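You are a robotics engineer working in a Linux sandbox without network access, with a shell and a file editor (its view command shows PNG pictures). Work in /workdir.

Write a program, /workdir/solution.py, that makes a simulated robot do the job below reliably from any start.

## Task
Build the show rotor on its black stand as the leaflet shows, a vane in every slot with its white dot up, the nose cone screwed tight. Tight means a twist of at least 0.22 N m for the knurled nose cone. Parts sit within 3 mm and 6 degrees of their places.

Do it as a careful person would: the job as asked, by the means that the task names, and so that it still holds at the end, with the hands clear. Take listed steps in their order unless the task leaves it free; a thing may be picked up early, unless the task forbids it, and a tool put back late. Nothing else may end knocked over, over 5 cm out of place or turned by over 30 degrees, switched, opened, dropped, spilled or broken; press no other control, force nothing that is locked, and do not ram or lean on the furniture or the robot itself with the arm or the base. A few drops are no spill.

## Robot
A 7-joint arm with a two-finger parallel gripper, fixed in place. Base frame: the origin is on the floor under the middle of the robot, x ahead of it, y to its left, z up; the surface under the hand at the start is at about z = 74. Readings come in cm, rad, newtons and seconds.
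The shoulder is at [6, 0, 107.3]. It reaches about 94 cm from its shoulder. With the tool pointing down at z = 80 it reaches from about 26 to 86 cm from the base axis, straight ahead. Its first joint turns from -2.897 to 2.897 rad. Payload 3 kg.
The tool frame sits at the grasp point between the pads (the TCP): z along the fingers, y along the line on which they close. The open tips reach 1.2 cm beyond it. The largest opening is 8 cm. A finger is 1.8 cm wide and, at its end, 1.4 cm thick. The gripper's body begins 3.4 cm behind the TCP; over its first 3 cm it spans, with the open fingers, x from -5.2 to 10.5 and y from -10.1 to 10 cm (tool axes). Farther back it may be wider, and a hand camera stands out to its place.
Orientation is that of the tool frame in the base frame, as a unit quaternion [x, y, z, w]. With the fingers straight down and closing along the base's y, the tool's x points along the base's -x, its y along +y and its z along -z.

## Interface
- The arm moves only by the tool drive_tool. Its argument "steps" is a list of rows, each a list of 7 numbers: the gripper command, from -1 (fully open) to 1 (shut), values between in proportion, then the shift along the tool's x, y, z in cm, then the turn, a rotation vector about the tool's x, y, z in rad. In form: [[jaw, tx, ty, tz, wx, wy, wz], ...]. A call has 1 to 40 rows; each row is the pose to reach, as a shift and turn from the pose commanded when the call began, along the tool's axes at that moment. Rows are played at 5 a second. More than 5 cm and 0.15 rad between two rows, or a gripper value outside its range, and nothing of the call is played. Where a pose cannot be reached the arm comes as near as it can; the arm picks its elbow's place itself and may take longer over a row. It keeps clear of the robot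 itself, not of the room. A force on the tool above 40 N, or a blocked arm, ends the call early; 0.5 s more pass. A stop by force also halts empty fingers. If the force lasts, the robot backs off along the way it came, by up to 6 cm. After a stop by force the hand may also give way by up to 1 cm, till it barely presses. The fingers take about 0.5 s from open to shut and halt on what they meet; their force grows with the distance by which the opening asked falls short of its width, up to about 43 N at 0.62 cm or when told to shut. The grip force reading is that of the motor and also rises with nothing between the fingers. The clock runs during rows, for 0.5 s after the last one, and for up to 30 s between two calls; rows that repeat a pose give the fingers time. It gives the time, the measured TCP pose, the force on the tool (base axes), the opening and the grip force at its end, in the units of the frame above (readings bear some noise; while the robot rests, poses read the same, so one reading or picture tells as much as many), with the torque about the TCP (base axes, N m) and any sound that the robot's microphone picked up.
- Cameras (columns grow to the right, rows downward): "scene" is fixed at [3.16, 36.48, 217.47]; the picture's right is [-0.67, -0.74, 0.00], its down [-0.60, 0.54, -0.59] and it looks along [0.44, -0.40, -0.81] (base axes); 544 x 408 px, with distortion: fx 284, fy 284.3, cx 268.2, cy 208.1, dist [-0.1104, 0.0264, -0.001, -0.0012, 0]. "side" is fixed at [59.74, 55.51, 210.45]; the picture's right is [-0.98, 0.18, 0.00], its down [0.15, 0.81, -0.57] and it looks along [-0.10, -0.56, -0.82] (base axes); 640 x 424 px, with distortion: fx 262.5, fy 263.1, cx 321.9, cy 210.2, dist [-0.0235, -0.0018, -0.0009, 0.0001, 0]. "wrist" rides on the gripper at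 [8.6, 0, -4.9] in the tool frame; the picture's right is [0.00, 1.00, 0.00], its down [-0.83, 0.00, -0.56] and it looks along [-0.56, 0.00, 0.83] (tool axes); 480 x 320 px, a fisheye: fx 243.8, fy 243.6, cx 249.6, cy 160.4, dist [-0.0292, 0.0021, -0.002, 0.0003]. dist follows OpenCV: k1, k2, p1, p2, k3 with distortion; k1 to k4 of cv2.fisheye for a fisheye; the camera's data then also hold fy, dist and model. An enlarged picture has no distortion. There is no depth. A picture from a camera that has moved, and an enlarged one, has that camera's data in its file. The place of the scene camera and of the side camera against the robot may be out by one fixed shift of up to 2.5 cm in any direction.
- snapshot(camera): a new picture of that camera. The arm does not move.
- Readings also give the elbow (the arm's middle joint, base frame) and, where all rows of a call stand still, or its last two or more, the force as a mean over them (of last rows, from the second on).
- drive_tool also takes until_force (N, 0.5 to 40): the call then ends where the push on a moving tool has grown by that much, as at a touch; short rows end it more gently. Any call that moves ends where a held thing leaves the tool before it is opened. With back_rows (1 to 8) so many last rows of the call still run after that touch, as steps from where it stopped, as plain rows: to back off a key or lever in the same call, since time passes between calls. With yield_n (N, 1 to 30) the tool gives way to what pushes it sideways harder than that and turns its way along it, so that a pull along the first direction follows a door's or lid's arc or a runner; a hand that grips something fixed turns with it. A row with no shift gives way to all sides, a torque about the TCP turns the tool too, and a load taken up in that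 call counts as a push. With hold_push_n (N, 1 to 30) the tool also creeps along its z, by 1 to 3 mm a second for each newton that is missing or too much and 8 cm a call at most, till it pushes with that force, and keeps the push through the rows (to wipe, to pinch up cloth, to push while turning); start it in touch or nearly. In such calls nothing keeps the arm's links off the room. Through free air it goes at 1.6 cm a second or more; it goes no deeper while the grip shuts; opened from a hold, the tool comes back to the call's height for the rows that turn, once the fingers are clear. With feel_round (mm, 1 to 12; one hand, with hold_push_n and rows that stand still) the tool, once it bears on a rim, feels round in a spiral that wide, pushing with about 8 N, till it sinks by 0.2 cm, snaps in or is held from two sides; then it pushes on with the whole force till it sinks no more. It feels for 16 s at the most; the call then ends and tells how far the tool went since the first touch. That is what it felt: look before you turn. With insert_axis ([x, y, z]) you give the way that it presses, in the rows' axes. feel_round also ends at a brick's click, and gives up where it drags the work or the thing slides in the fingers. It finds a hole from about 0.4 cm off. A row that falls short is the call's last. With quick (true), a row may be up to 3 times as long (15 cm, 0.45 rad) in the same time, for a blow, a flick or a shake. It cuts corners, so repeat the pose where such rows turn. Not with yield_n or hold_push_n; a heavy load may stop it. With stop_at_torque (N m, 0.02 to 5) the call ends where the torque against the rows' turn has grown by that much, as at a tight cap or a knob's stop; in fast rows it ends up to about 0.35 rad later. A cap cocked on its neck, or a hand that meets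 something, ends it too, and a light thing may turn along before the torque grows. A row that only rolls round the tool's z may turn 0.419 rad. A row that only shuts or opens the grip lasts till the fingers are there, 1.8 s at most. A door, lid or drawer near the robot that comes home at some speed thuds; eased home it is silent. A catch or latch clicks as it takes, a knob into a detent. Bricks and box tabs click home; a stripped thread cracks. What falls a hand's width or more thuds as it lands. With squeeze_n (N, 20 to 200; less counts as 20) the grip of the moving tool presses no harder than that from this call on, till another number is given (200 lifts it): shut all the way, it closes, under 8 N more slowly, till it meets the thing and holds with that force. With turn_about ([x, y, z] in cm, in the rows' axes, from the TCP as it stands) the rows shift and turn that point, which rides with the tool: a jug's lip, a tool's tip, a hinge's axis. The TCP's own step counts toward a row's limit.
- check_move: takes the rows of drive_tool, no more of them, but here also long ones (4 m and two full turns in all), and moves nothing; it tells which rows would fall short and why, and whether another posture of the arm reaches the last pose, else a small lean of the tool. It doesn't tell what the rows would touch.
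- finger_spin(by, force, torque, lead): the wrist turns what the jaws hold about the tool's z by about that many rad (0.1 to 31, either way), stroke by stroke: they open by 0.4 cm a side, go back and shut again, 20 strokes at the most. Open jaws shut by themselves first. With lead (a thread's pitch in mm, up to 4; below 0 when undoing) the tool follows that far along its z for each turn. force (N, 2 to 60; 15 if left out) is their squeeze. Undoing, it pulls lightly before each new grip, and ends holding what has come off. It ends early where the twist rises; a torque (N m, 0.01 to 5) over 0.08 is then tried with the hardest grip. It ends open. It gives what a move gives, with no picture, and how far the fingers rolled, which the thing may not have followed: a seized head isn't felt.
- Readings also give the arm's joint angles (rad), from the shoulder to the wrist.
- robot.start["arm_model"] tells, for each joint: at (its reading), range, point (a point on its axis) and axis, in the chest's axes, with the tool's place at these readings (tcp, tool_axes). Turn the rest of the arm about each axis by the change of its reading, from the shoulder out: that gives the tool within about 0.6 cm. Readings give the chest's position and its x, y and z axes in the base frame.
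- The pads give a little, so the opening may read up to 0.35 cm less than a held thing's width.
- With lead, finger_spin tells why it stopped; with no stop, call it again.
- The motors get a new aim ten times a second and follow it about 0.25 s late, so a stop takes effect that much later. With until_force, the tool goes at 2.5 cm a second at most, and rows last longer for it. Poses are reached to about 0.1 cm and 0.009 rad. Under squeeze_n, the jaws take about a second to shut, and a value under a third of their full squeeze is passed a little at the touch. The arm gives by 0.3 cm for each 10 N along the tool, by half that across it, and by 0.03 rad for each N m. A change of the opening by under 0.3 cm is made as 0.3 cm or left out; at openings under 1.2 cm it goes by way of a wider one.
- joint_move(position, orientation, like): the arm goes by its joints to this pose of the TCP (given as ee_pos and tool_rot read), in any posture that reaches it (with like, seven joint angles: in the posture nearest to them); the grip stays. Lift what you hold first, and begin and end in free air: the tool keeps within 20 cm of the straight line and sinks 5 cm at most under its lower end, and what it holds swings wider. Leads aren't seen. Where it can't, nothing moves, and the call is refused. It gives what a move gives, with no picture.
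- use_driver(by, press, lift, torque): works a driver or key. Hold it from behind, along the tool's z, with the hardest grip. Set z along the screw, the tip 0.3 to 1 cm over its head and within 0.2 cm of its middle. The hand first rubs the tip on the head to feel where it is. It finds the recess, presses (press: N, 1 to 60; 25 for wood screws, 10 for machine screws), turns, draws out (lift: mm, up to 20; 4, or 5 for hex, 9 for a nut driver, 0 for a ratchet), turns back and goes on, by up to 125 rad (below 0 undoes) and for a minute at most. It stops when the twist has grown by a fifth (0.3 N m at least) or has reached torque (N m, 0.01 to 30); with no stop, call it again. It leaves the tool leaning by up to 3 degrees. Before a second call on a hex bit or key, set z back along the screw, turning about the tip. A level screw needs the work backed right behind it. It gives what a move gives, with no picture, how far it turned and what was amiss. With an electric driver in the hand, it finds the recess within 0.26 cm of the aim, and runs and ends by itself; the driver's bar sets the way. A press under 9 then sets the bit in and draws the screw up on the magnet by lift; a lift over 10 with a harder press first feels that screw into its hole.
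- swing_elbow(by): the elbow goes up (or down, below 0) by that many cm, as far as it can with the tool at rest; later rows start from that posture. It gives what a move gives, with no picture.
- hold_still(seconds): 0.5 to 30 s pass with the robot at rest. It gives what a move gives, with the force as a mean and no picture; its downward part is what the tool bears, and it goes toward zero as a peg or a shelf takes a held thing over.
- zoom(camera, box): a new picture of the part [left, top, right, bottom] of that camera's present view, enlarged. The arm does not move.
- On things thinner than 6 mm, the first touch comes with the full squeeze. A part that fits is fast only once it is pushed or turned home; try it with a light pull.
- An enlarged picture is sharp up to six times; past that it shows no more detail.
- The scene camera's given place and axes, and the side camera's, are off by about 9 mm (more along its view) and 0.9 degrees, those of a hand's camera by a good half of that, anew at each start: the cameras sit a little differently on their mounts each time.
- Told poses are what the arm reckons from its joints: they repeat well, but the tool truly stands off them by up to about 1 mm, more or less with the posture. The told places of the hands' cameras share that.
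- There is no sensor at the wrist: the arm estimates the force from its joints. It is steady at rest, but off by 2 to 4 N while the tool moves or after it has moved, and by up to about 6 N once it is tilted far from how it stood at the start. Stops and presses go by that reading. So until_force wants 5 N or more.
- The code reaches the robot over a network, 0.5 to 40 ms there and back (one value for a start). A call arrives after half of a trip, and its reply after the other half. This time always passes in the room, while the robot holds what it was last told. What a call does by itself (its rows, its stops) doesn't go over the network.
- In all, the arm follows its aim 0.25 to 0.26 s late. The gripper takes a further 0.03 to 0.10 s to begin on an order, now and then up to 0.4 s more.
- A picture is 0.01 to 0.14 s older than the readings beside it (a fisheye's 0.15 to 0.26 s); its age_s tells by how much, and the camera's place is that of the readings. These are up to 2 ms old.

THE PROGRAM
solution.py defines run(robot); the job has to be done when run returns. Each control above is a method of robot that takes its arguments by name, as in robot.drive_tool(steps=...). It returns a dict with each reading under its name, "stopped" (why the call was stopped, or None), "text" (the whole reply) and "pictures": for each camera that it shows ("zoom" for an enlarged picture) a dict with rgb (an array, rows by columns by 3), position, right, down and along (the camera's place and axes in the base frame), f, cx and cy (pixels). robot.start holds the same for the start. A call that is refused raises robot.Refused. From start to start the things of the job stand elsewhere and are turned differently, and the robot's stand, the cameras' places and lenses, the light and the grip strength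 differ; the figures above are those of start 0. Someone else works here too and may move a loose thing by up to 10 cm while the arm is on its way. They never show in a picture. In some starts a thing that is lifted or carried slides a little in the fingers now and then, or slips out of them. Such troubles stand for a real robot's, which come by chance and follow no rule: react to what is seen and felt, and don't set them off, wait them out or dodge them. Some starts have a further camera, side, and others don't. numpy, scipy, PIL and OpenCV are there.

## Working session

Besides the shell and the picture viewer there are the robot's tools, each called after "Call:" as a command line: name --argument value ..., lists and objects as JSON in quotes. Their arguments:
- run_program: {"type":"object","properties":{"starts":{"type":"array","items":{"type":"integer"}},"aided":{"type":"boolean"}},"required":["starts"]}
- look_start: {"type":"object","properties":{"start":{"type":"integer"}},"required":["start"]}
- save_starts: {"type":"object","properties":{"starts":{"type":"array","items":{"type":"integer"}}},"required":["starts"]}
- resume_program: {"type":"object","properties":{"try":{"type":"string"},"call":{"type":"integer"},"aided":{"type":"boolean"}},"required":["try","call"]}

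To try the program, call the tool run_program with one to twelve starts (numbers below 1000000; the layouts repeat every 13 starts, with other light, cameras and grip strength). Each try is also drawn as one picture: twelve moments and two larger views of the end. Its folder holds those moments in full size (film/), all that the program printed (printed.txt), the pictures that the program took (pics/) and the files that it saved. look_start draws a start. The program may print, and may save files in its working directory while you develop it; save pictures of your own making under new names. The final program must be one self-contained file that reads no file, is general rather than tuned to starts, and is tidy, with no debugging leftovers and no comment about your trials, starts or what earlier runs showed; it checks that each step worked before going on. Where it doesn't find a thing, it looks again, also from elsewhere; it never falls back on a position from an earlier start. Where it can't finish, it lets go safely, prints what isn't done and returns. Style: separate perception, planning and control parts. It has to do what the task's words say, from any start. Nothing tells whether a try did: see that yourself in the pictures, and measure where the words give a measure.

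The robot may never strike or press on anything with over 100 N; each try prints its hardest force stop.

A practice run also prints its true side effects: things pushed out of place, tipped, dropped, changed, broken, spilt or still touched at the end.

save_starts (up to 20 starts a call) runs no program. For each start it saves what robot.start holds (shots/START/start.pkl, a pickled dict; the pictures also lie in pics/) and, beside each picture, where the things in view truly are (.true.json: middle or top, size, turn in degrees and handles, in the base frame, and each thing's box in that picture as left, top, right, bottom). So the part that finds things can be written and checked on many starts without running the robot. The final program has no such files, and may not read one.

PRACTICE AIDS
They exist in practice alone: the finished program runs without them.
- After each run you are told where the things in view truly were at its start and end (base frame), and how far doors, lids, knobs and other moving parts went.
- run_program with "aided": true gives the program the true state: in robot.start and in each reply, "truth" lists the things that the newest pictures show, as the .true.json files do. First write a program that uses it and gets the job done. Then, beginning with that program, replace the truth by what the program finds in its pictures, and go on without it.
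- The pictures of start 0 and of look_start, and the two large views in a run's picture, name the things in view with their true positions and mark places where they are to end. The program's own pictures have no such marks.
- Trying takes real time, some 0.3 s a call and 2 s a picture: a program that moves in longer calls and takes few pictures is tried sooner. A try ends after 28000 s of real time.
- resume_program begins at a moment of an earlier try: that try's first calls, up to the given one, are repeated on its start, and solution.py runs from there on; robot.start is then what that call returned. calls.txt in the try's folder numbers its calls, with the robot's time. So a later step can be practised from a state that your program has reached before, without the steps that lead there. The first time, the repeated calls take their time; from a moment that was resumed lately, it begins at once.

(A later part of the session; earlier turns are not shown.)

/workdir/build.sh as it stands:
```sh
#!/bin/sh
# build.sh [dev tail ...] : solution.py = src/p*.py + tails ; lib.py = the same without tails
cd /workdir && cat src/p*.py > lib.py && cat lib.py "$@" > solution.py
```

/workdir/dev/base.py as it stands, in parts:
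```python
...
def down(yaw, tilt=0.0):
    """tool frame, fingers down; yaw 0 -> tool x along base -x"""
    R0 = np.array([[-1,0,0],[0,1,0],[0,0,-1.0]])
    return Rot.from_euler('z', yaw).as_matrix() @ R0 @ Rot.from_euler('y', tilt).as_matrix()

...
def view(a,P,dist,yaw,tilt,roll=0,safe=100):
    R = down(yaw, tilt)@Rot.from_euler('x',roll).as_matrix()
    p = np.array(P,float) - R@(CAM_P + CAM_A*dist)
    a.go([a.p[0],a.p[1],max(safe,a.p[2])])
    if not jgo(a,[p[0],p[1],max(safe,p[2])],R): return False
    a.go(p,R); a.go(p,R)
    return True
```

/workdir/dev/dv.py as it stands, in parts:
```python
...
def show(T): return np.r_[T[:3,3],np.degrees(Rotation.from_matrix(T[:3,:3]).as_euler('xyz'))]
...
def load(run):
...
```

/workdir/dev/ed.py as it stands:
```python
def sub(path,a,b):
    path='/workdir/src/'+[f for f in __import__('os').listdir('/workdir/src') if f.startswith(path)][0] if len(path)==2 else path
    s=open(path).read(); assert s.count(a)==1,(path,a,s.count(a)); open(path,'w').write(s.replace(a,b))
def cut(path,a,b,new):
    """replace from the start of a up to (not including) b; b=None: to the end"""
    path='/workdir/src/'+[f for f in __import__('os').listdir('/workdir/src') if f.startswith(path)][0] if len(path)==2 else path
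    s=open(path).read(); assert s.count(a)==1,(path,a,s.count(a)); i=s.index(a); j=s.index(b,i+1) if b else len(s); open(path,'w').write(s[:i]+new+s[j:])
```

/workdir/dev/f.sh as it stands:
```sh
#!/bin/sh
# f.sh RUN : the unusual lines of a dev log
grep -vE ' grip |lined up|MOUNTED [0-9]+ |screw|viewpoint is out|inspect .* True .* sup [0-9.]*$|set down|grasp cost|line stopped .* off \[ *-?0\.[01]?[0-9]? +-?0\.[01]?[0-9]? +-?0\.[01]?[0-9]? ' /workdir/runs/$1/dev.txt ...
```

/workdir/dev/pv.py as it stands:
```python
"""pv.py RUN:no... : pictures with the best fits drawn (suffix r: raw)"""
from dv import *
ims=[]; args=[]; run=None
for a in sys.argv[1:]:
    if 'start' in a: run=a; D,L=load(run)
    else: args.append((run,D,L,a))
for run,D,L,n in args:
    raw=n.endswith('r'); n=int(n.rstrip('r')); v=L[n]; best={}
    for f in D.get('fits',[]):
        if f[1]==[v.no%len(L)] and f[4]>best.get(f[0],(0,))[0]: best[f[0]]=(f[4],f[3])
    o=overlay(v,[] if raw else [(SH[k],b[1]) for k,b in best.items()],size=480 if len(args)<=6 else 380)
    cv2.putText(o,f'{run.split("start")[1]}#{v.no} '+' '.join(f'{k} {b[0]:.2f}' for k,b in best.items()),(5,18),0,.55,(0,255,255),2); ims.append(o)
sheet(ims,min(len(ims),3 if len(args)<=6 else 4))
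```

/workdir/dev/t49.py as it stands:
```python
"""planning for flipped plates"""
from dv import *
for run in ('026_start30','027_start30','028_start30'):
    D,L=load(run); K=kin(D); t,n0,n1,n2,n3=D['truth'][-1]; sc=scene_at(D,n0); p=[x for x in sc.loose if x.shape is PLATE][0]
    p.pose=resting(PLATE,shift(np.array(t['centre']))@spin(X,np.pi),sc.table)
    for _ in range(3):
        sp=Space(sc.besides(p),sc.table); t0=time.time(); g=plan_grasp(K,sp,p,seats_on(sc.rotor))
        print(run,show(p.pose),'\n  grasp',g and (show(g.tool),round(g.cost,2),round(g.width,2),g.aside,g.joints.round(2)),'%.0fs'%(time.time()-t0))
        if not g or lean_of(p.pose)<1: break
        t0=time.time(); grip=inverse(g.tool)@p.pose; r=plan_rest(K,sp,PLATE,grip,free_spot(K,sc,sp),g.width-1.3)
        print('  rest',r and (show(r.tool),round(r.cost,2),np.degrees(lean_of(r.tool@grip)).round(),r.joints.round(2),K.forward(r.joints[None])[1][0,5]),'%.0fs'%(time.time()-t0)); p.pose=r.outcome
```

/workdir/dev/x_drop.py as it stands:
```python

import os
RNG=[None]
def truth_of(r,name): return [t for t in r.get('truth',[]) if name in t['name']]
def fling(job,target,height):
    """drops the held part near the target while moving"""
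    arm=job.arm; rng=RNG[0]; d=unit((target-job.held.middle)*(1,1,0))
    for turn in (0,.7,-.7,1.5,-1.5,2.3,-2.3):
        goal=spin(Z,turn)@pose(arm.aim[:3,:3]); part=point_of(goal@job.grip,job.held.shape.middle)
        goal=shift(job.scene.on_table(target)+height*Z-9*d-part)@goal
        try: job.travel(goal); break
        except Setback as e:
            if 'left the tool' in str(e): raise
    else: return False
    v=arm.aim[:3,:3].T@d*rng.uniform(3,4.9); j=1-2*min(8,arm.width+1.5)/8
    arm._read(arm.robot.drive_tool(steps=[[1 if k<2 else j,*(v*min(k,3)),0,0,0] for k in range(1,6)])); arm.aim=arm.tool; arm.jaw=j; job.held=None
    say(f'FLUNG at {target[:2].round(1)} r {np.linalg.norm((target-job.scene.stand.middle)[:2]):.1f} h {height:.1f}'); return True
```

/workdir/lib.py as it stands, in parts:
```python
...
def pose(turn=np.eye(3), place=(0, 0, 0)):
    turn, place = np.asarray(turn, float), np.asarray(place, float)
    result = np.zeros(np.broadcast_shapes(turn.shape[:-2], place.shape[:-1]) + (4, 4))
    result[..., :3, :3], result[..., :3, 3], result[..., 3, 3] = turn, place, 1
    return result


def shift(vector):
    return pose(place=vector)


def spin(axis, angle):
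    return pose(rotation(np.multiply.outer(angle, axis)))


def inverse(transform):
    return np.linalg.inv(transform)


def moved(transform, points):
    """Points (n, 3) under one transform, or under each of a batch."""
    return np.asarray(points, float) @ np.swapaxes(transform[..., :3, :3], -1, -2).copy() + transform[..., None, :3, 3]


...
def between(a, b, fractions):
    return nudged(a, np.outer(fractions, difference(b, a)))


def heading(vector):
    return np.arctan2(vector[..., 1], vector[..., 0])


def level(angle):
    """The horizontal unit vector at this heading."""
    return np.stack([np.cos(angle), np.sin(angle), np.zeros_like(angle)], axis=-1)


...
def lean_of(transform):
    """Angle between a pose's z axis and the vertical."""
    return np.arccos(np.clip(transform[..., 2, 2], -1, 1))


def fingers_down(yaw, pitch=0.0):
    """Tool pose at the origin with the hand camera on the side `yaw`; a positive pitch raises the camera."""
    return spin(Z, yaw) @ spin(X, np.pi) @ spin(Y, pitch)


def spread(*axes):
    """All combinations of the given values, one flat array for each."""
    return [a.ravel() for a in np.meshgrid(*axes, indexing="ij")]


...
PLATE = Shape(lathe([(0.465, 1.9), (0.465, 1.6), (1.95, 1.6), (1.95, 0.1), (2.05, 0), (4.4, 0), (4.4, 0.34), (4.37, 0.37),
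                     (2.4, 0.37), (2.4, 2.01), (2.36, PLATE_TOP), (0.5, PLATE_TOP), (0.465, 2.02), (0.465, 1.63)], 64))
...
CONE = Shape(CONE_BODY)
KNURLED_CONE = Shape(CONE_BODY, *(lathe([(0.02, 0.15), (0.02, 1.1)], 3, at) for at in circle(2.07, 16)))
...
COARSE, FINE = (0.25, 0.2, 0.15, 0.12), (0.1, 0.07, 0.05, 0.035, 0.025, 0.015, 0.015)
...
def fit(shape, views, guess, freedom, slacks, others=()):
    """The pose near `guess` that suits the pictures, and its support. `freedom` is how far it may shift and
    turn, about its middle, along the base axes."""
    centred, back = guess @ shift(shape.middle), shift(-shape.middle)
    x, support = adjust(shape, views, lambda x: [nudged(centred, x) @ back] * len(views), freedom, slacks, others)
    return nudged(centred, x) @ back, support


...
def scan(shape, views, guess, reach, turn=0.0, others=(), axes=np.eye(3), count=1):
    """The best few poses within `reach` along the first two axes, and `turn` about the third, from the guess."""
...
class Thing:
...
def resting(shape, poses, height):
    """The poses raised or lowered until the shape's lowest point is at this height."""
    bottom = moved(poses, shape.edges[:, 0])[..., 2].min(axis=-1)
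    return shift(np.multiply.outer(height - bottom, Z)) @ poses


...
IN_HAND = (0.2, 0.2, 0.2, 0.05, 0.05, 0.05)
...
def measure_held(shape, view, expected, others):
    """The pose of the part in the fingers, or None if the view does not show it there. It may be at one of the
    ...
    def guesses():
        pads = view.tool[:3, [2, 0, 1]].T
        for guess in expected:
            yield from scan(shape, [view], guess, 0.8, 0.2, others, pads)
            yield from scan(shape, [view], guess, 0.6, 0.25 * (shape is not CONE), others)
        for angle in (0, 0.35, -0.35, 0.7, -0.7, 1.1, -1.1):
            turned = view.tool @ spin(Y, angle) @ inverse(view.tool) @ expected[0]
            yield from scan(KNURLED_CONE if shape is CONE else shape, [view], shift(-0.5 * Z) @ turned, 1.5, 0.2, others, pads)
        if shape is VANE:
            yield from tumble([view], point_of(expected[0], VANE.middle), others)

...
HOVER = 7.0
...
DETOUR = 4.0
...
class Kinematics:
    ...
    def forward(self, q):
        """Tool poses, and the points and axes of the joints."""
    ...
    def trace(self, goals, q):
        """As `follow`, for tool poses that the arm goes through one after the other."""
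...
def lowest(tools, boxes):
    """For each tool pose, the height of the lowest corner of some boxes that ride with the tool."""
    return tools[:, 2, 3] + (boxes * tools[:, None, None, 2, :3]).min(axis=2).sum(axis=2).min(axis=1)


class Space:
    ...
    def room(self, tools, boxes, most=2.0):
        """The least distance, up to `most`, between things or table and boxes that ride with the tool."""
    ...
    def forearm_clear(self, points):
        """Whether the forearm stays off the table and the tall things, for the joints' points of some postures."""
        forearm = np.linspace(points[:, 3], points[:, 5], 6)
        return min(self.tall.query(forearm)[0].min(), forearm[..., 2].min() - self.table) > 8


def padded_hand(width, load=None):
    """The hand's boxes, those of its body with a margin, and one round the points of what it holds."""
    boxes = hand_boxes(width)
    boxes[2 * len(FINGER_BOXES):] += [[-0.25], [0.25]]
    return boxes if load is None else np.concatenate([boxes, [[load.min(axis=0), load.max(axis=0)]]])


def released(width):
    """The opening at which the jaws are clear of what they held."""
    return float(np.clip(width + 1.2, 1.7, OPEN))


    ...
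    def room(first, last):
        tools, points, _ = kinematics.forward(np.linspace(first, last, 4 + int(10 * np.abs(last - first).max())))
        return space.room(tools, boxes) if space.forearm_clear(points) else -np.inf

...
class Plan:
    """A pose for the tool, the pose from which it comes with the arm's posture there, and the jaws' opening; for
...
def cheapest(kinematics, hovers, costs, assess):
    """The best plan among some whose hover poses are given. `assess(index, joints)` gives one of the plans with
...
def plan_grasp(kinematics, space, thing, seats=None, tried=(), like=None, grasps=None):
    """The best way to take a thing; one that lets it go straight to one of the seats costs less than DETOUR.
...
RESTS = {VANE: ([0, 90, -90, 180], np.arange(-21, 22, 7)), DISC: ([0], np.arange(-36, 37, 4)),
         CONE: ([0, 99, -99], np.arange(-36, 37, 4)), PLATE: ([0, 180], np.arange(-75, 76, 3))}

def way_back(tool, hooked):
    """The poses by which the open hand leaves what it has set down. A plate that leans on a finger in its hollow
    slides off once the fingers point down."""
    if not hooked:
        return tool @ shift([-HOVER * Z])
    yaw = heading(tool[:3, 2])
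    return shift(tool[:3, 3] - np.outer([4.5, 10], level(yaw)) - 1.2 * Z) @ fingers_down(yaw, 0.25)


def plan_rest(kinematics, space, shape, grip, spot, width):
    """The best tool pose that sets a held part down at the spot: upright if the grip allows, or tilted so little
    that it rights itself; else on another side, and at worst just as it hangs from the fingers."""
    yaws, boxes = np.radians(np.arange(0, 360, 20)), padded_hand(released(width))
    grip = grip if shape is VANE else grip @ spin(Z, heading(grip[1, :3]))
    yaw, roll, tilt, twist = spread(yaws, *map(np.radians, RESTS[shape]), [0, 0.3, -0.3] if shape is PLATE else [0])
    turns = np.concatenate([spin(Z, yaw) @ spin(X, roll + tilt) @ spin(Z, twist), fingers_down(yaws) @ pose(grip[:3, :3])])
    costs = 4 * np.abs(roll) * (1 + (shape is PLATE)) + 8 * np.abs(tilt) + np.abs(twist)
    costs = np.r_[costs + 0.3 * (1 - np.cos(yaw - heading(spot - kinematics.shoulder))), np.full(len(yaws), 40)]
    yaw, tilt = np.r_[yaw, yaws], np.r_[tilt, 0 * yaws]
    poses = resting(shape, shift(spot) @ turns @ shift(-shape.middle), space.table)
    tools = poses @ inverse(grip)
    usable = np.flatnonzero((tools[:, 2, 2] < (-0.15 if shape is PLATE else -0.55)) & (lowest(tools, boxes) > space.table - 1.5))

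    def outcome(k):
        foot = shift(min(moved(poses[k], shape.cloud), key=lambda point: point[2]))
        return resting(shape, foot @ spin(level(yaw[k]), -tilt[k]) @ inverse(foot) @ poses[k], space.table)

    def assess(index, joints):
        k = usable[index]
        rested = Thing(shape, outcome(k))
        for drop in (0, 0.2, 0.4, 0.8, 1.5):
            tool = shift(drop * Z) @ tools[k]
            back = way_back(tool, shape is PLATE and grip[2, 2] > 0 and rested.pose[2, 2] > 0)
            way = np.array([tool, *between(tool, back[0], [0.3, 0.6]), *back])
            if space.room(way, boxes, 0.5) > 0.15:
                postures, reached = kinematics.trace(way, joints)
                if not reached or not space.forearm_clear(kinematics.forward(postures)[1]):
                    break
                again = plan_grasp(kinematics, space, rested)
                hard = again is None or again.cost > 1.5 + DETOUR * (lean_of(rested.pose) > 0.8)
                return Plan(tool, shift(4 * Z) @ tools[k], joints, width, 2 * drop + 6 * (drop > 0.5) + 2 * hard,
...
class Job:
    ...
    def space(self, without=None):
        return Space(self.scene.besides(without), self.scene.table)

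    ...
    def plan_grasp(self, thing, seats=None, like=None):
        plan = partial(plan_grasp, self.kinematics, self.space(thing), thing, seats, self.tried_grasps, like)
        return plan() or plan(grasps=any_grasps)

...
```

Call:
resume_program --try "021_start30" --call 322 --aided true

```text
start 30: the program ran to its end; ended at 817 s after 226 calls; force stops 0; side effects: none; picture: runs/030_start30/film.png
truly, at the start (base frame, cm): slotted rotor disc middle [49.8, 55.3, 76.1], turned 172.0 degrees; locking plate middle [55.8, 35.1, 75.0], turned -88.0 degrees; rotor vane middle [74.4, 39.2, 75.2], turned 80.0 degrees; rotor vane middle [74.7, 25.6, 75.2], turned -112.0 degrees; rotor vane middle [75.5, 55.9, 75.2], turned 66.0 degrees; rotor vane middle [65.2, 36.8, 75.6], turned -52.0 degrees; rotor vane middle [63.4, 24.6, 75.2], turned 129.0 degrees; rotor vane middle [73.6, 1.4, 75.2], turned -137.0 degrees; rotor vane middle [66.5, -15.4, 75.2], turned -101.0 degrees; rotor vane middle [55.2, 0.7, 75.2], turned -57.0 degrees; rotor vane middle [60.9, -4.9, 75.4], turned 100.0 degrees; rotor vane middle [75.1, 10.9, 75.2], turned -87.0 degrees; knurled nose cone middle [47.5, 22.1, 76.1], turned -129.0 degrees
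truly, at the end (base frame, cm): slotted rotor disc middle [57.5, 21.0, 81.1], turned 91.0 degrees; locking plate middle [42.2, 36.1, 75.0], turned 44.0 degrees; rotor vane middle [57.3, 27.6, 80.3], turned 91.0 degrees; rotor vane middle [61.5, 15.7, 80.3], turned -53.0 degrees; rotor vane middle [53.7, 15.6, 80.3], turned -125.0 degrees; rotor vane middle [57.6, 14.4, 80.3], turned -89.0 degrees; rotor vane middle [61.3, 26.4, 80.3], turned 55.0 degrees; rotor vane middle [53.5, 26.2, 80.3], turned 127.0 degrees; rotor vane middle [51.2, 18.8, 80.3], turned -161.0 degrees; rotor vane middle [63.7, 23.2, 80.3], turned 19.0 degrees; rotor vane middle [51.1, 22.9, 80.4], turned 163.0 degrees; rotor vane middle [63.8, 19.1, 80.3], turned -17.0 degrees; knurled nose cone middle [36.5, 24.2, 76.1], turned 150.0 degrees
```

```bash
cd /workdir; sed 's/  */ /g' runs/030_start30/dev.txt | cut -c1-150 | grep -v ' set down'
```

```text
[431] TRUTH [55.8, 35.1, 75.0] tilt 0
[442] #0 inspect plate True 55.97 35.19 73.89 -0.1 -0.3 0.5 sup 0.80
[452] #1 grip -0.03 0.08 1.97 0.1 -11.8 -106.0 w 4.78 sup 0.79 z 7.51
[452] turn over cost inf
[460] swing the arm was blocked (hand on something outside); the commanded pose is now the measured one off [-0.05 -0. 1.59 -0. -0. -0. ] q [ 2.11 1.0
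[460] !! #1 the arm did not arrive (the arm was blocked (hand on something outside)) <run travel swing expect> 0.79
[461] #2 grip -0.03 0.08 1.97 0.1 -11.8 -106.4 w 4.78 sup 0.77 z 15.01
[477] #3 grip -0.04 0.08 1.98 0.1 -11.9 -106.8 w 4.78 sup 0.76 z 4.00
[482] after let go [([42.5, 36.2, 75.0], 0)]
[486] TRUTH [42.5, 36.2, 75.0] tilt 0
[491] #6 inspect plate True 42.55 36.29 73.85 -0.2 -0.0 1.4 sup 0.78
[498] #7 grip -0.03 0.05 1.75 -0.0 0.2 -136.7 w 4.78 sup 0.80 z 7.11
[498] turn over cost 0.0
[509] TRUTH [39.1, 38.2, 75.0] tilt 180
[509] FLIP
[516] #10 inspect plate True 39.08 38.30 75.99 179.7 0.3 0.3 sup 0.88
[516] grasp cost 4.1
[523] #11 grip 3.03 -0.04 -0.71 179.4 -33.7 84.1 w 2.48 sup 0.77 z 9.16
[523] picked
[538] #12 grip 3.08 -0.03 -0.73 179.4 -33.6 83.5 w 2.47 sup 0.78 z 8.15
[545] after let go [([43.3, 38.1, 75.0], 0)]
[545] outcome 43.79 39.58 73.83 0.0 0.0 177.2 q [ 0.64 0.8 0.27 1.67 -0.39 0.96 -0.26]
[547] TRUTH [43.3, 38.1, 75.0] tilt 0
[551] #13 inspect plate True 43.38 38.13 73.97 -0.5 -0.4 -1.1 sup 0.78
[558] #14 grip -0.03 0.04 1.85 0.0 0.4 -134.1 w 4.7 sup 0.80 z 7.20
[558] turn over cost 0.0
[569] TRUTH [41.7, 42.1, 75.0] tilt 180
[569] FLIP
[576] #17 inspect plate True 41.72 42.19 75.99 179.9 0.0 0.6 sup 0.89
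[576] grasp cost 4.0
[583] #18 grip 2.62 2.38 -0.66 166.1 -37.1 116.0 w 2.27 sup 0.25>0.50(24) z 8.52
[583] picked
[596] #19 grip 2.98 1.70 -1.06 165.9 -37.7 120.0 w 2.27 sup 0.56>0.77(2) z 8.75
[605] #20 grip 2.99 1.67 -1.05 165.7 -37.6 119.7 w 2.27 sup 0.73 z 8.00
[612] after let go [([42.1, 36.5, 75.0], 0)]
[612] outcome 43.71 39.36 73.83 0.0 0.0 177.2 q [ 0.64 0.83 0.24 1.61 -0.34 0.98 -0.21]
[614] TRUTH [42.1, 36.5, 75.0] tilt 0
[618] #21 inspect plate True 42.12 36.50 73.88 -0.4 0.1 1.7 sup 0.78
[625] #22 grip -0.06 0.01 1.78 -0.3 0.1 -136.6 w 4.66 sup 0.80 z 7.11
[625] turn over cost 0.0
[636] TRUTH [42.1, 40.7, 75.0] tilt 180
[636] FLIP
[643] #25 inspect plate True 42.16 40.81 76.06 179.9 0.1 -0.3 sup 0.88
[643] grasp cost 4.0
[650] #26 grip 2.98 0.51 -0.82 -179.8 -34.4 95.6 w 2.45 sup 0.76 z 9.15
[650] picked
[664] #27 grip 3.02 0.56 -0.84 -179.8 -34.2 95.2 w 2.45 sup 0.78 z 8.06
[672] after let go [([43.2, 37.9, 75.0], 0)]
[672] outcome 43.79 39.58 73.83 0.0 0.0 177.2 q [ 0.64 0.8 0.26 1.68 -0.4 0.95 -0.27]
[673] TRUTH [43.2, 37.9, 75.0] tilt 0
[678] #28 inspect plate True 43.24 37.84 73.91 -0.5 0.1 1.5 sup 0.78
[685] #29 grip -0.11 -0.03 1.81 -0.2 0.0 -136.2 w 4.7 sup 0.80 z 7.10
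[685] turn over cost 0.0
[696] TRUTH [41.2, 35.8, 75.0] tilt 180
[696] FLIP
[703] #32 inspect plate True 41.10 35.92 75.94 179.8 -0.2 0.5 sup 0.89
[703] grasp cost 4.1
[710] #33 grip 3.02 -0.11 -0.68 179.9 -33.9 84.0 w 2.46 sup 0.70 z 9.16
[710] picked
[727] #34 grip 3.03 0.04 -0.70 179.7 -33.6 83.9 w 2.46 sup 0.78 z 7.99
[734] after let go [([43.1, 38.3, 75.0], 0)]
[734] outcome 43.79 39.58 73.83 0.0 0.0 177.2 q [ 0.64 0.79 0.26 1.68 -0.4 0.94 -0.26]
[736] TRUTH [43.1, 38.3, 75.0] tilt 0
[741] #35 inspect plate True 43.11 38.33 73.93 -0.2 0.0 -1.9 sup 0.77
[747] #36 grip -0.05 0.01 1.81 -0.3 0.2 -132.7 w 4.64 sup 0.80 z 7.13
[747] turn over cost 0.0
[758] TRUTH [42.4, 42.7, 75.0] tilt 180
[758] FLIP
[766] #39 inspect plate True 42.45 42.78 75.96 179.8 -0.2 0.9 sup 0.88
[766] grasp cost 4.0
[772] !! #40 the locking plate is not in the fingers as it should be <pick check_grip> 0.23>0.42(24)
[777] !! #41 the locking plate is not in the fingers as it should be <run free_hand check_grip> 0.24>0.43(22)
[795] #42 grip 3.23 0.15 -0.90 169.8 -33.6 94.9 w 2.28 sup 0.25>0.78(3) z 8.13
[804] #43 grip 3.24 0.20 -0.91 169.9 -33.6 95.4 w 2.28 sup 0.79 z 8.09
[812] after let go [([42.2, 36.1, 75.0], 0)]
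[816] TRUTH [42.2, 36.1, 75.0] tilt 0
```

```bash
cd /workdir && PYTHONPATH=dev:$PYTHONPATH python3 - <<'EOF'
from ed import *
sub('p4','''        for angle in (0, 0.35, -0.35, 0.7, -0.7, 1.1, -1.1):
            turned = view.tool @ spin(Y, angle) @ inverse(view.tool) @ expected[0]
            yield from scan(KNURLED_CONE if shape is CONE else shape, [view], shift(-0.5 * Z) @ turned, 1.5, 0.2, others, pads)
''','''        looks = KNURLED_CONE if shape is CONE else shape
        for turn in [*spin(Y, [0, 0.35, -0.35, 0.7, -0.7, 1.1, -1.1]), *spin(X, [0.22, -0.22])]:
            turned = shift(-0.5 * Z) @ view.tool @ turn @ inverse(view.tool) @ expected[0]
            yield from scan(looks, [view], turned, 1.5, 0.2, others, pads)
''')
EOF
./build.sh; cat dev/dv.py; cat > dev/t51.py <<'EOF'
from dv import *
D,L=load('030_start30')
for n in (18,40,41,42):
    sc=D['scenes'][n]; T=[t for nm,t,k in sc if nm=='plate'][0]
    g=[f for f in D['fits'] if f[1]==[n] and f[0]=='plate'][0][2]
    t0=time.time(); r=measure_held(PLATE,L[n],[g],[])
    print(n, r is not None and (show(inverse(inverse(L[n].tool)@r)@spin(X,np.pi)), fit(PLATE,[L[n]],r,IN_HAND,FINE)[1]), time.time()-t0)
EOF
cd dev && python3 t51.py; cd ..; python3 dev/pv.py 030_start30 18 40 42
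```

```text
import sys,os,time,pickle; os.environ['OMP_NUM_THREADS']='1'; os.environ['OPENBLAS_NUM_THREADS']='1'
sys.path.insert(0,'/workdir')
from lib import *
import lib
np.set_printoptions(precision=3,suppress=True,linewidth=170)
def overlay(view,items,size=640,slack=0.02,others=()):
    o=cv2.resize(view.rgb[...,::-1],None,fx=2,fy=2,interpolation=cv2.INTER_CUBIC)
    for shape,T in items:
        s=Sighting(shape,T,view,slack,others)
        for (u,v),w in zip(s.pixels,s.weights): cv2.circle(o,(int((u*2+.5)*8),int((v*2+.5)*8)),9,(0,255,0) if w>0.5 else (0,0,255),-1,cv2.LINE_AA,3)
    return cv2.resize(o,(size,size),interpolation=cv2.INTER_AREA)
def sheet(ims,cols=3,name='/workdir/v.png'):
    ims=list(ims); ims+=[np.zeros_like(ims[0])]*(-len(ims)%cols)
    cv2.imwrite(name,np.vstack([np.hstack(ims[i:i+cols]) for i in range(0,len(ims),cols)]))
def show(T): return np.r_[T[:3,3],np.degrees(Rotation.from_matrix(T[:3,:3]).as_euler('xyz'))]
def wrist(): return pickle.load(open('/workdir/shots/0/start.pkl','rb'))['pictures']['wrist']
SH=dict(stand=STAND,disc=DISC,vane=VANE,plate=PLATE,cone=CONE,holder=HOLDER,leaflet=LEAFLET); NAMES={v:k for k,v in SH.items()}
def load(run):
    import glob
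    D=pickle.load(open(sorted(glob.glob(f'/workdir/runs/{run}*/log.pkl'),key=len)[0],'rb')); lens=Lens(wrist()); lens.mount=D['mount']; lens.cast=D['cast']
    D['lens']=lens
    class L:
        def __getitem__(s,i):
            l=D['log'][i]; pic=dict(l['pic']); pic['rgb']=pic['rgb'] if pic['rgb'].ndim==3 else cv2.imdecode(pic['rgb'],1); v=View(pic,lens,l['place'],l['width']); v.tag=l['tag']; v.no=i; return v
        def tagged(s,*t): return [s[i] for i,l in enumerate(D['log']) if l['tag'] in t]
        def __len__(s): return len(D['log'])
    return D,L()
def scene_at(D,n):
    sc=Scene(); sc.table=D['table']; sc.held=None
    for nm,T,k in D['scenes'][n]:
        t=Thing(SH[nm],T); (sc.rotor if k=='r' else sc.furniture if nm in('holder','leaflet') else sc.loose).append(t)
        if k=='h': sc.held=t
    return sc
def kin(D): return Kinematics(D['start'])
18 (array([  3.368,   0.45 ,  -1.05 , 166.008, -37.651,  98.808]), np.float64(0.743635965792602)) 2.442866563796997
40 (array([  3.507,   1.165,  -1.171, 167.154, -37.875,  96.079]), np.float64(0.576046780613424)) 4.078741788864136
41 (array([  3.546,   1.202,  -1.179, 167.265, -37.879,  96.343]), np.float64(0.5852556667623855)) 4.313740015029907
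42 (array([  3.235,   0.146,  -0.9  , 169.773, -33.608,  94.855]), np.float64(0.7818122879111944)) 0.8605213165283203
```

View /workdir/v.png

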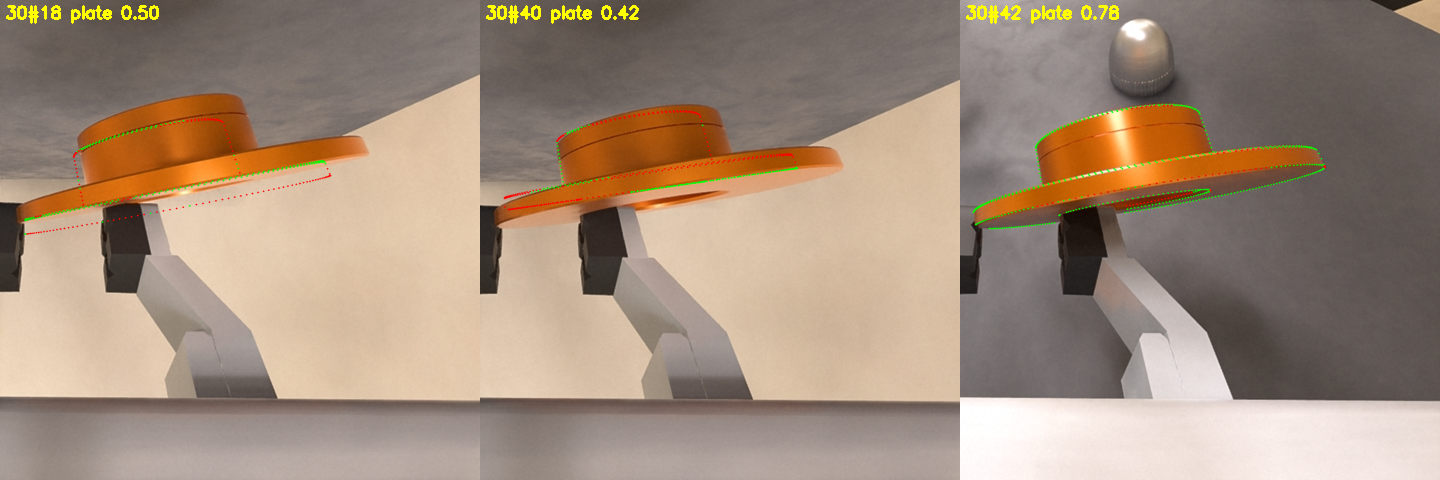

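```bash
cd /workdir && PYTHONPATH=dev:$PYTHONPATH python3 - <<'EOF'
from ed import *
cut('p5','def way_back(',None,'''def way_back(tool, hooked):
    """The poses by which the open hand leaves what it has set down. A plate that leans on a finger in its hollow
    slides off once the fingers point down."""
    if not hooked:
        return tool @ shift([-HOVER * Z])
    yaw = heading(tool[:3, 2])
    return shift(tool[:3, 3] - np.outer([4.5, 10], level(yaw)) - 1.2 * Z) @ fingers_down(yaw, 0.25)


def rests(shape, grip, yaws):
    """Turns at which a held part may be let go, those at which it then comes to rest, and their costs: upright if
    the grip allows, or tilted so little that it rights itself; else on another side; at worst just as it hangs."""
    yaw, roll, tilt, twist = spread(yaws, *map(np.radians, RESTS[shape]), [0, 0.3, -0.3] if shape is PLATE else [0])
    hanging = fingers_down(yaws) @ pose(grip[:3, :3])
    released_at, resting_at = (np.concatenate([spin(Z, yaw) @ spin(X, lean) @ spin(Z, twist), hanging])
                               for lean in (roll + tilt, roll))
    costs = 4 * np.abs(roll) * (1 + (shape is PLATE)) + 8 * np.abs(tilt) + np.abs(twist) + 0.3 * (1 - np.cos(yaw - yaws[0]))
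    return released_at, resting_at, np.r_[costs, np.full(len(yaws), 40)]


def plan_rest(kinematics, space, shape, grip, spot, width):
    """The best tool pose that sets a held part down at the spot."""
    grip, boxes = grip if shape is VANE else grip @ spin(Z, heading(grip[1, :3])), padded_hand(released(width))
    turns, last_turns, costs = rests(shape, grip, heading(spot - kinematics.shoulder) + np.radians(np.arange(0, 360, 20)))
    poses = resting(shape, shift(spot) @ turns @ shift(-shape.middle), space.table)
    tools = poses @ inverse(grip)
    steep = tools[:, 2, 2] < (-0.15 if shape is PLATE else -0.55)
    usable = np.flatnonzero(steep & (lowest(tools, boxes) > space.table - 1.5))

    def assess(index, joints):
        k = usable[index]
        hooked = shape is PLATE and grip[2, 2] > 0 and last_turns[k, 2, 2] > 0
        foot = shift(min(moved(poses[k], shape.cloud), key=lambda point: point[2]))
        fallen = shift(-2 * hooked * tools[k, :3, 2]) @ foot @ last_turns[k] @ inverse(foot @ turns[k]) @ poses[k]
        rested = Thing(shape, resting(shape, fallen, space.table))
        for drop in (0, 0.2, 0.4, 0.8, 1.5):
            tool = shift(drop * Z) @ tools[k]
            back = way_back(tool, hooked)
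            way = np.array([tool, *between(tool, back[0], [0.3, 0.6]), *back])
            if space.room(way, boxes, 0.5) > 0.15:
                postures, reached = kinematics.trace(way, joints)
                if not reached or not space.forearm_clear(kinematics.forward(postures)[1]):
                    break
                again = plan_grasp(kinematics, space, rested)
                hard = again is None or again.cost > 1.5 + DETOUR * (lean_of(rested.pose) > 0.8)
                cost = 2 * drop + 6 * (drop > 0.5) + 2 * hard
                return Plan(tool, shift(4 * Z) @ tools[k], joints, width, cost, way_back=back, outcome=rested.pose)
        return None

    return cheapest(kinematics, shift(4 * Z) @ tools[usable], costs[usable], assess)

''')
EOF
./build.sh; cd dev; timeout 200 python3 t49.py | cut -c1-150; (python3 fake.py 0.3 11 0 1 2 3 4 5 6 > /tmp/f1.txt 2>&1 &) ; timeout 500 python3 fake.py 0.3 11 7 8 9 10 11 12 > /tmp/f2.txt 2>&1; cat /tmp/f1.txt /tmp/f2.txt
```

```text
026_start30 [ 51.8    39.6    75.877 180.      0.      0.   ] 
  grasp (array([  48.947,   40.542,   76.602,  180.   ,   30.   , -108.   ]), np.float64(4.38), np.float64(4.09), (np.float64(0.0), np.float64(0.0), n
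  rest (array([ 40.235,  38.641,  78.734, 129.731, -68.212, -61.802]), np.float64(11.22), np.float64(75.0), array([ 0.95,  1.2 ,  0.  ,  0.98, -0.25, 
026_start30 [ 44.421  41.902  73.827   0.      0.    147.418] 
  grasp (array([  44.421,   41.902,   75.647, -180.   ,    0.   , -135.   ]), np.float64(0.0), np.float64(6.1), (np.float64(0.0), np.float64(0.0), np.
027_start30 [ 58.3    38.4    75.877 180.      0.      0.   ] 
  grasp (array([ 60.901,  39.919,  76.602, 180.   ,  30.   , -60.   ]), np.float64(4.39), np.float64(4.07), (np.float64(0.0), np.float64(0.0), np.floa
  rest (array([  45.79 ,   37.131,   78.821, -123.591,  -70.281, -154.728]), np.float64(11.2), np.float64(72.0), array([ 0.98,  1.2 ,  0.  ,  1.02, -0
027_start30 [  43.795   41.853   73.827    0.       0.    -178.205] 
  grasp (array([  43.795,   41.853,   75.647, -180.   ,    0.   , -135.   ]), np.float64(0.0), np.float64(6.1), (np.float64(0.0), np.float64(0.0), np.
028_start30 [ 62.9    29.2    75.877 180.      0.      0.   ] 
  grasp (array([  60.001,   30.286,   76.591, -180.   ,  -40.   , -108.   ]), np.float64(13.11), np.float64(3.91), (np.float64(6.0), np.float64(0.0), 
  rest (array([ 44.797,  38.104,  76.591, 180.   , -40.   , 134.607]), np.float64(25.13), np.float64(180.0), array([0.61, 0.54, 0.  , 2.08, 0.93, 0.91
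028_start30 [ 42.498  36.03   75.877 180.      0.     44.607] 
  grasp (array([ 39.58 ,  35.285,  76.602, 180.   ,  30.   , -75.393]), np.float64(4.36), np.float64(4.07), (np.float64(0.0), np.float64(0.0), np.floa
  rest (array([ 40.229,  38.643,  78.736, 129.731, -68.212, -61.802]), np.float64(11.22), np.float64(75.0), array([ 0.95,  1.2 ,  0.  ,  0.98, -0.25, 
028_start30 [ 44.421  41.902  73.827   0.      0.    147.418] 
  grasp (array([  44.421,   41.902,   75.647, -180.   ,    0.   , -135.   ]), np.float64(0.0), np.float64(6.1), (np.float64(0.0), np.float64(0.0), np.
0 ok {'swing': 305, 'inspect': 45, 'pick': 45, 'drop': 17} {} 52s
1 ok {'swing': 139, 'inspect': 24, 'pick': 24, 'drop': 6} {} 26s
2 ok {'swing': 195, 'inspect': 34, 'pick': 34, 'drop': 9} {} 40s
3 ok {'swing': 274, 'inspect': 40, 'pick': 40, 'drop': 14} {} 54s
4 ok {'swing': 183, 'inspect': 31, 'pick': 31, 'drop': 8} {} 48s
7 ok {'swing': 236, 'inspect': 39, 'pick': 39, 'drop': 13} {} 38s
8 ok {'swing': 165, 'inspect': 28, 'pick': 28, 'drop': 7, 'refused': 1} {} 30s
9 ok {'swing': 135, 'inspect': 26, 'pick': 26, 'drop': 6} {} 26s
10 ok {'swing': 266, 'inspect': 48, 'pick': 48, 'drop': 13, 'refused': 5} {} 81s
11 ok {'swing': 104, 'inspect': 19, 'pick': 19, 'drop': 4} {} 20s
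12 ok {'swing': 185, 'inspect': 32, 'pick': 32, 'drop': 7, 'refused': 3} {} 34s
```

```bash
cd /workdir && sleep 45; tail -2 /tmp/f1.txt; python3 dev/mkres.py 021_start30 12 "{PLATE:[('f',8.9,13.6,0),('f',6,14,0)],CONE:[('f',9,15,0)]}" 5
```

```text
5 ok {'swing': 116, 'inspect': 23, 'pick': 23, 'drop': 4} {} 25s
6 ok {'swing': 116, 'inspect': 22, 'pick': 22, 'drop': 4} {} 27s
resume 021_start30 call 322
```

Call:
resume_program --try "021_start30" --call 322 --aided true

```text
start 30: the program ran to its end; ended at 1351 s after 356 calls; force stops 0; side effects: none; picture: runs/031_start30/film.png
truly, at the start (base frame, cm): slotted rotor disc middle [49.8, 55.3, 76.1], turned 172.0 degrees; locking plate middle [55.8, 35.1, 75.0], turned -88.0 degrees; rotor vane middle [74.4, 39.2, 75.2], turned 80.0 degrees; rotor vane middle [74.7, 25.6, 75.2], turned -112.0 degrees; rotor vane middle [75.5, 55.9, 75.2], turned 66.0 degrees; rotor vane middle [65.2, 36.8, 75.6], turned -52.0 degrees; rotor vane middle [63.4, 24.6, 75.2], turned 129.0 degrees; rotor vane middle [73.6, 1.4, 75.2], turned -137.0 degrees; rotor vane middle [66.5, -15.4, 75.2], turned -101.0 degrees; rotor vane middle [55.2, 0.7, 75.2], turned -57.0 degrees; rotor vane middle [60.9, -4.9, 75.4], turned 100.0 degrees; rotor vane middle [75.1, 10.9, 75.2], turned -87.0 degrees; knurled nose cone middle [47.5, 22.1, 76.1], turned -129.0 degrees
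truly, at the end (base frame, cm): slotted rotor disc middle [57.5, 21.0, 81.1], turned 90.0 degrees; locking plate middle [57.5, 21.0, 82.8], turned -176.0 degrees; rotor vane middle [57.5, 27.6, 80.3], turned 90.0 degrees; rotor vane middle [61.4, 15.7, 80.3], turned -54.0 degrees; rotor vane middle [53.6, 15.6, 80.3], turned -126.0 degrees; rotor vane middle [57.5, 14.4, 80.3], turned -90.0 degrees; rotor vane middle [61.3, 26.4, 80.3], turned 54.0 degrees; rotor vane middle [53.6, 26.3, 80.3], turned 126.0 degrees; rotor vane middle [51.2, 18.9, 80.3], turned -162.0 degrees; rotor vane middle [63.8, 23.1, 80.3], turned 18.0 degrees; rotor vane middle [51.2, 23.0, 80.3], turned 162.0 degrees; rotor vane middle [63.8, 19.0, 80.3], turned -18.0 degrees; knurled nose cone middle [50.6, 27.3, 75.9], turned 93.0 degrees; vane holder middle [66.1, 41.4, 74.7], turned -90.0 degrees; show rotor leaflet middle [88.5, 22.3, 87.3], turned -91.0 degrees; vane holder middle [65.9, 2.4, 74.7], turned -92.0 degrees
Setback: flung.
Setback: the locking plate is not where it was.
Setback: flung.
Setback: the locking plate is not where it was.
Setback: flung.
Setback: no part can be taken.
Setback: no part can be taken.
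Setback: no part can be taken.
Setback: the nose cone is not where it was.
ENOUGH
```

```bash
cd /workdir; dev/f.sh 031_start30
```

```text
[455] FLUNG at [65.7 24.6] r 8.9 h 13.6
[455] !! #1 flung <mount lower carry2 carry> 0.80
[491] survey #11 p(68,30) c(36,24)
[491] truth locking plate [67.7 30.9 75.9] tilt 157 yaw -102.0 r 14.2 err 1.0
[549] REFUSED it found no way there; nothing moved from [ 0.36 0.89 0.11 1.12 0.21 1.51 -3.27] to [ 1. 0.98 0. 1.21 -0.63 2.17 -0.
[563] after let go [([43.1, 38.7, 75.0], 0)]
[566] #15 inspect plate False 43.55 41.40 73.83 0.0 0.0 -178.2 sup 0.16>0.44(46)
[566] !! #15 the locking plate is not where it was <pick approach inspect> 
[613] survey #26 p(43,38) c(36,24)
[613] truth locking plate [43.1 38.7 75. ] tilt 0 yaw -133.0 r 22.8 err 0.2
[631] FLUNG at [53.1 25.1] r 6.0 h 14.0
[631] !! #28 flung <mount lower carry2 carry> 0.80
[665] survey #38 p(50,35) c(37,24)
[665] truth locking plate [49.8 34.9 75. ] tilt 180 yaw -63.0 r 15.9 err 0.3
[729] after let go [([43.4, 36.4, 75.0], 0)]
[734] #42 inspect plate False 48.24 37.54 73.83 0.0 0.0 104.6 sup 0.12>0.29(46)
[734] !! #42 the locking plate is not where it was <pick approach inspect> 
[784] survey #53 p(43,36) c(36,24)
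[784] truth locking plate [43.4 36.4 75. ] tilt 0 yaw -101.0 r 20.9 err 0.2
[815] after let go [([57.5, 21.0, 82.8], 0)]
[829] FLUNG at [51. 27.2] r 9.0 h 15.0
[829] !! #61 flung <mount lower carry2 carry> 0.73
[864] survey #71 c(51,27)
[864] truth knurled nose cone [50.6 27.3 75.9] tilt 99 yaw 93.0 r 9.3 err 0.2
[864] no grasp cone 48.54 26.68 76.19 -120.4 74.6 -106.9
[864] !! #71 no part can be taken <persist advance make_room choose> 
[1016] survey #94 c(82,41)
[1016] truth knurled nose cone [50.6 27.3 75.9] tilt 99 yaw 93.0 r 9.3 err 34.1
[1016] no grasp cone 81.59 41.40 73.75 0.0 1.8 -0.1
[1016] !! #94 no part can be taken <advance mount fetch choose> 
[1158] survey #117 c(51,27)
[1158] no grasp cone 48.58 26.81 75.97 -114.9 72.4 -102.2
[1158] !! #117 no part can be taken <persist advance make_room choose> 
[1299] survey #139 c(69,35)
[1299] truth knurled nose cone [50.6 27.3 75.9] tilt 99 yaw 93.0 r 9.3 err 20.1
[1337] #140 inspect cone True 69.87 32.48 79.11 -82.3 -84.1 82.7 sup 0.25>0.64(57)
[1345] #141 inspect cone False 69.87 32.48 79.11 -82.3 -84.1 82.7 sup 0.14>0.49(57)
[1345] !! #141 the nose cone is not where it was <pick approach inspect> 
```

```bash
cd /workdir && python3 dev/pv.py 031_start30 140 141 66r; grep -n "" runs/031_start30/dev.txt | sed -n '1,12p' | cut -c1-200; ls -la --time-style=full-iso runs/031_start30 | head
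```

```text
1:[442]  #0 inspect plate True 55.87 35.07 73.76 -0.2 -0.2 -3.0 sup 0.81
2:[452]  #1 grip -0.06 -0.04 1.86 0.3 -11.6 -102.2 w 4.78 sup 0.80 z 7.46
3:[455] FLUNG at [65.7 24.6] r 8.9 h 13.6
4:[455] !! #1 flung <mount lower carry2 carry> 0.80
5:[462]  #2 MOUNTED 12 NO sup 0.28>0.36(13)
6:[482] !! #7 a viewpoint is out of reach <take_stock take_stock face_rotor travel> 
7:[491] survey #11 p(68,30) c(36,24) l(89,22) h(66,41) h(66,2)
8:[491]   truth locking plate [67.7 30.9 75.9] tilt 157 yaw -102.0 r 14.2 err 1.0
9:[530]  #12 inspect plate True 67.41 30.55 76.76 -157.5 -4.6 -0.6 sup 0.86
10:[530]   grasp cost 4.3
11:[540]  #13 grip -0.90 -2.91 -0.77 -177.6 -38.2 -25.8 w 2.47 sup 0.30>0.72(2) z 10.30
12:[540]  set down
total 52368
drwxr-xr-x  4 agent agent     4096 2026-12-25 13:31:08.871995064 +0000 .
drwxr-xr-x 77 agent agent     4096 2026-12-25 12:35:07.627995064 +0000 ..
-rw-r--r--  1 agent agent    14009 1970-01-01 00:00:00.000000000 +0000 calls.txt
-rw-r--r--  1 agent agent     4939 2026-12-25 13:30:08.135995064 +0000 dev.txt
drwxr-xr-x  2 agent agent     4096 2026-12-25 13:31:08.647995064 +0000 film
-rw-r--r--  1 agent agent  1411673 1970-01-01 00:00:00.000000000 +0000 film.png
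-rw-r--r--  1 agent agent 52029232 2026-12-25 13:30:16.127995064 +0000 log.pkl
drwxr-xr-x  2 agent agent    12288 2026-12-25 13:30:04.616039415 +0000 pics
-rw-r--r--  1 agent agent      288 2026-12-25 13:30:16.191995064 +0000 printed.txt
```

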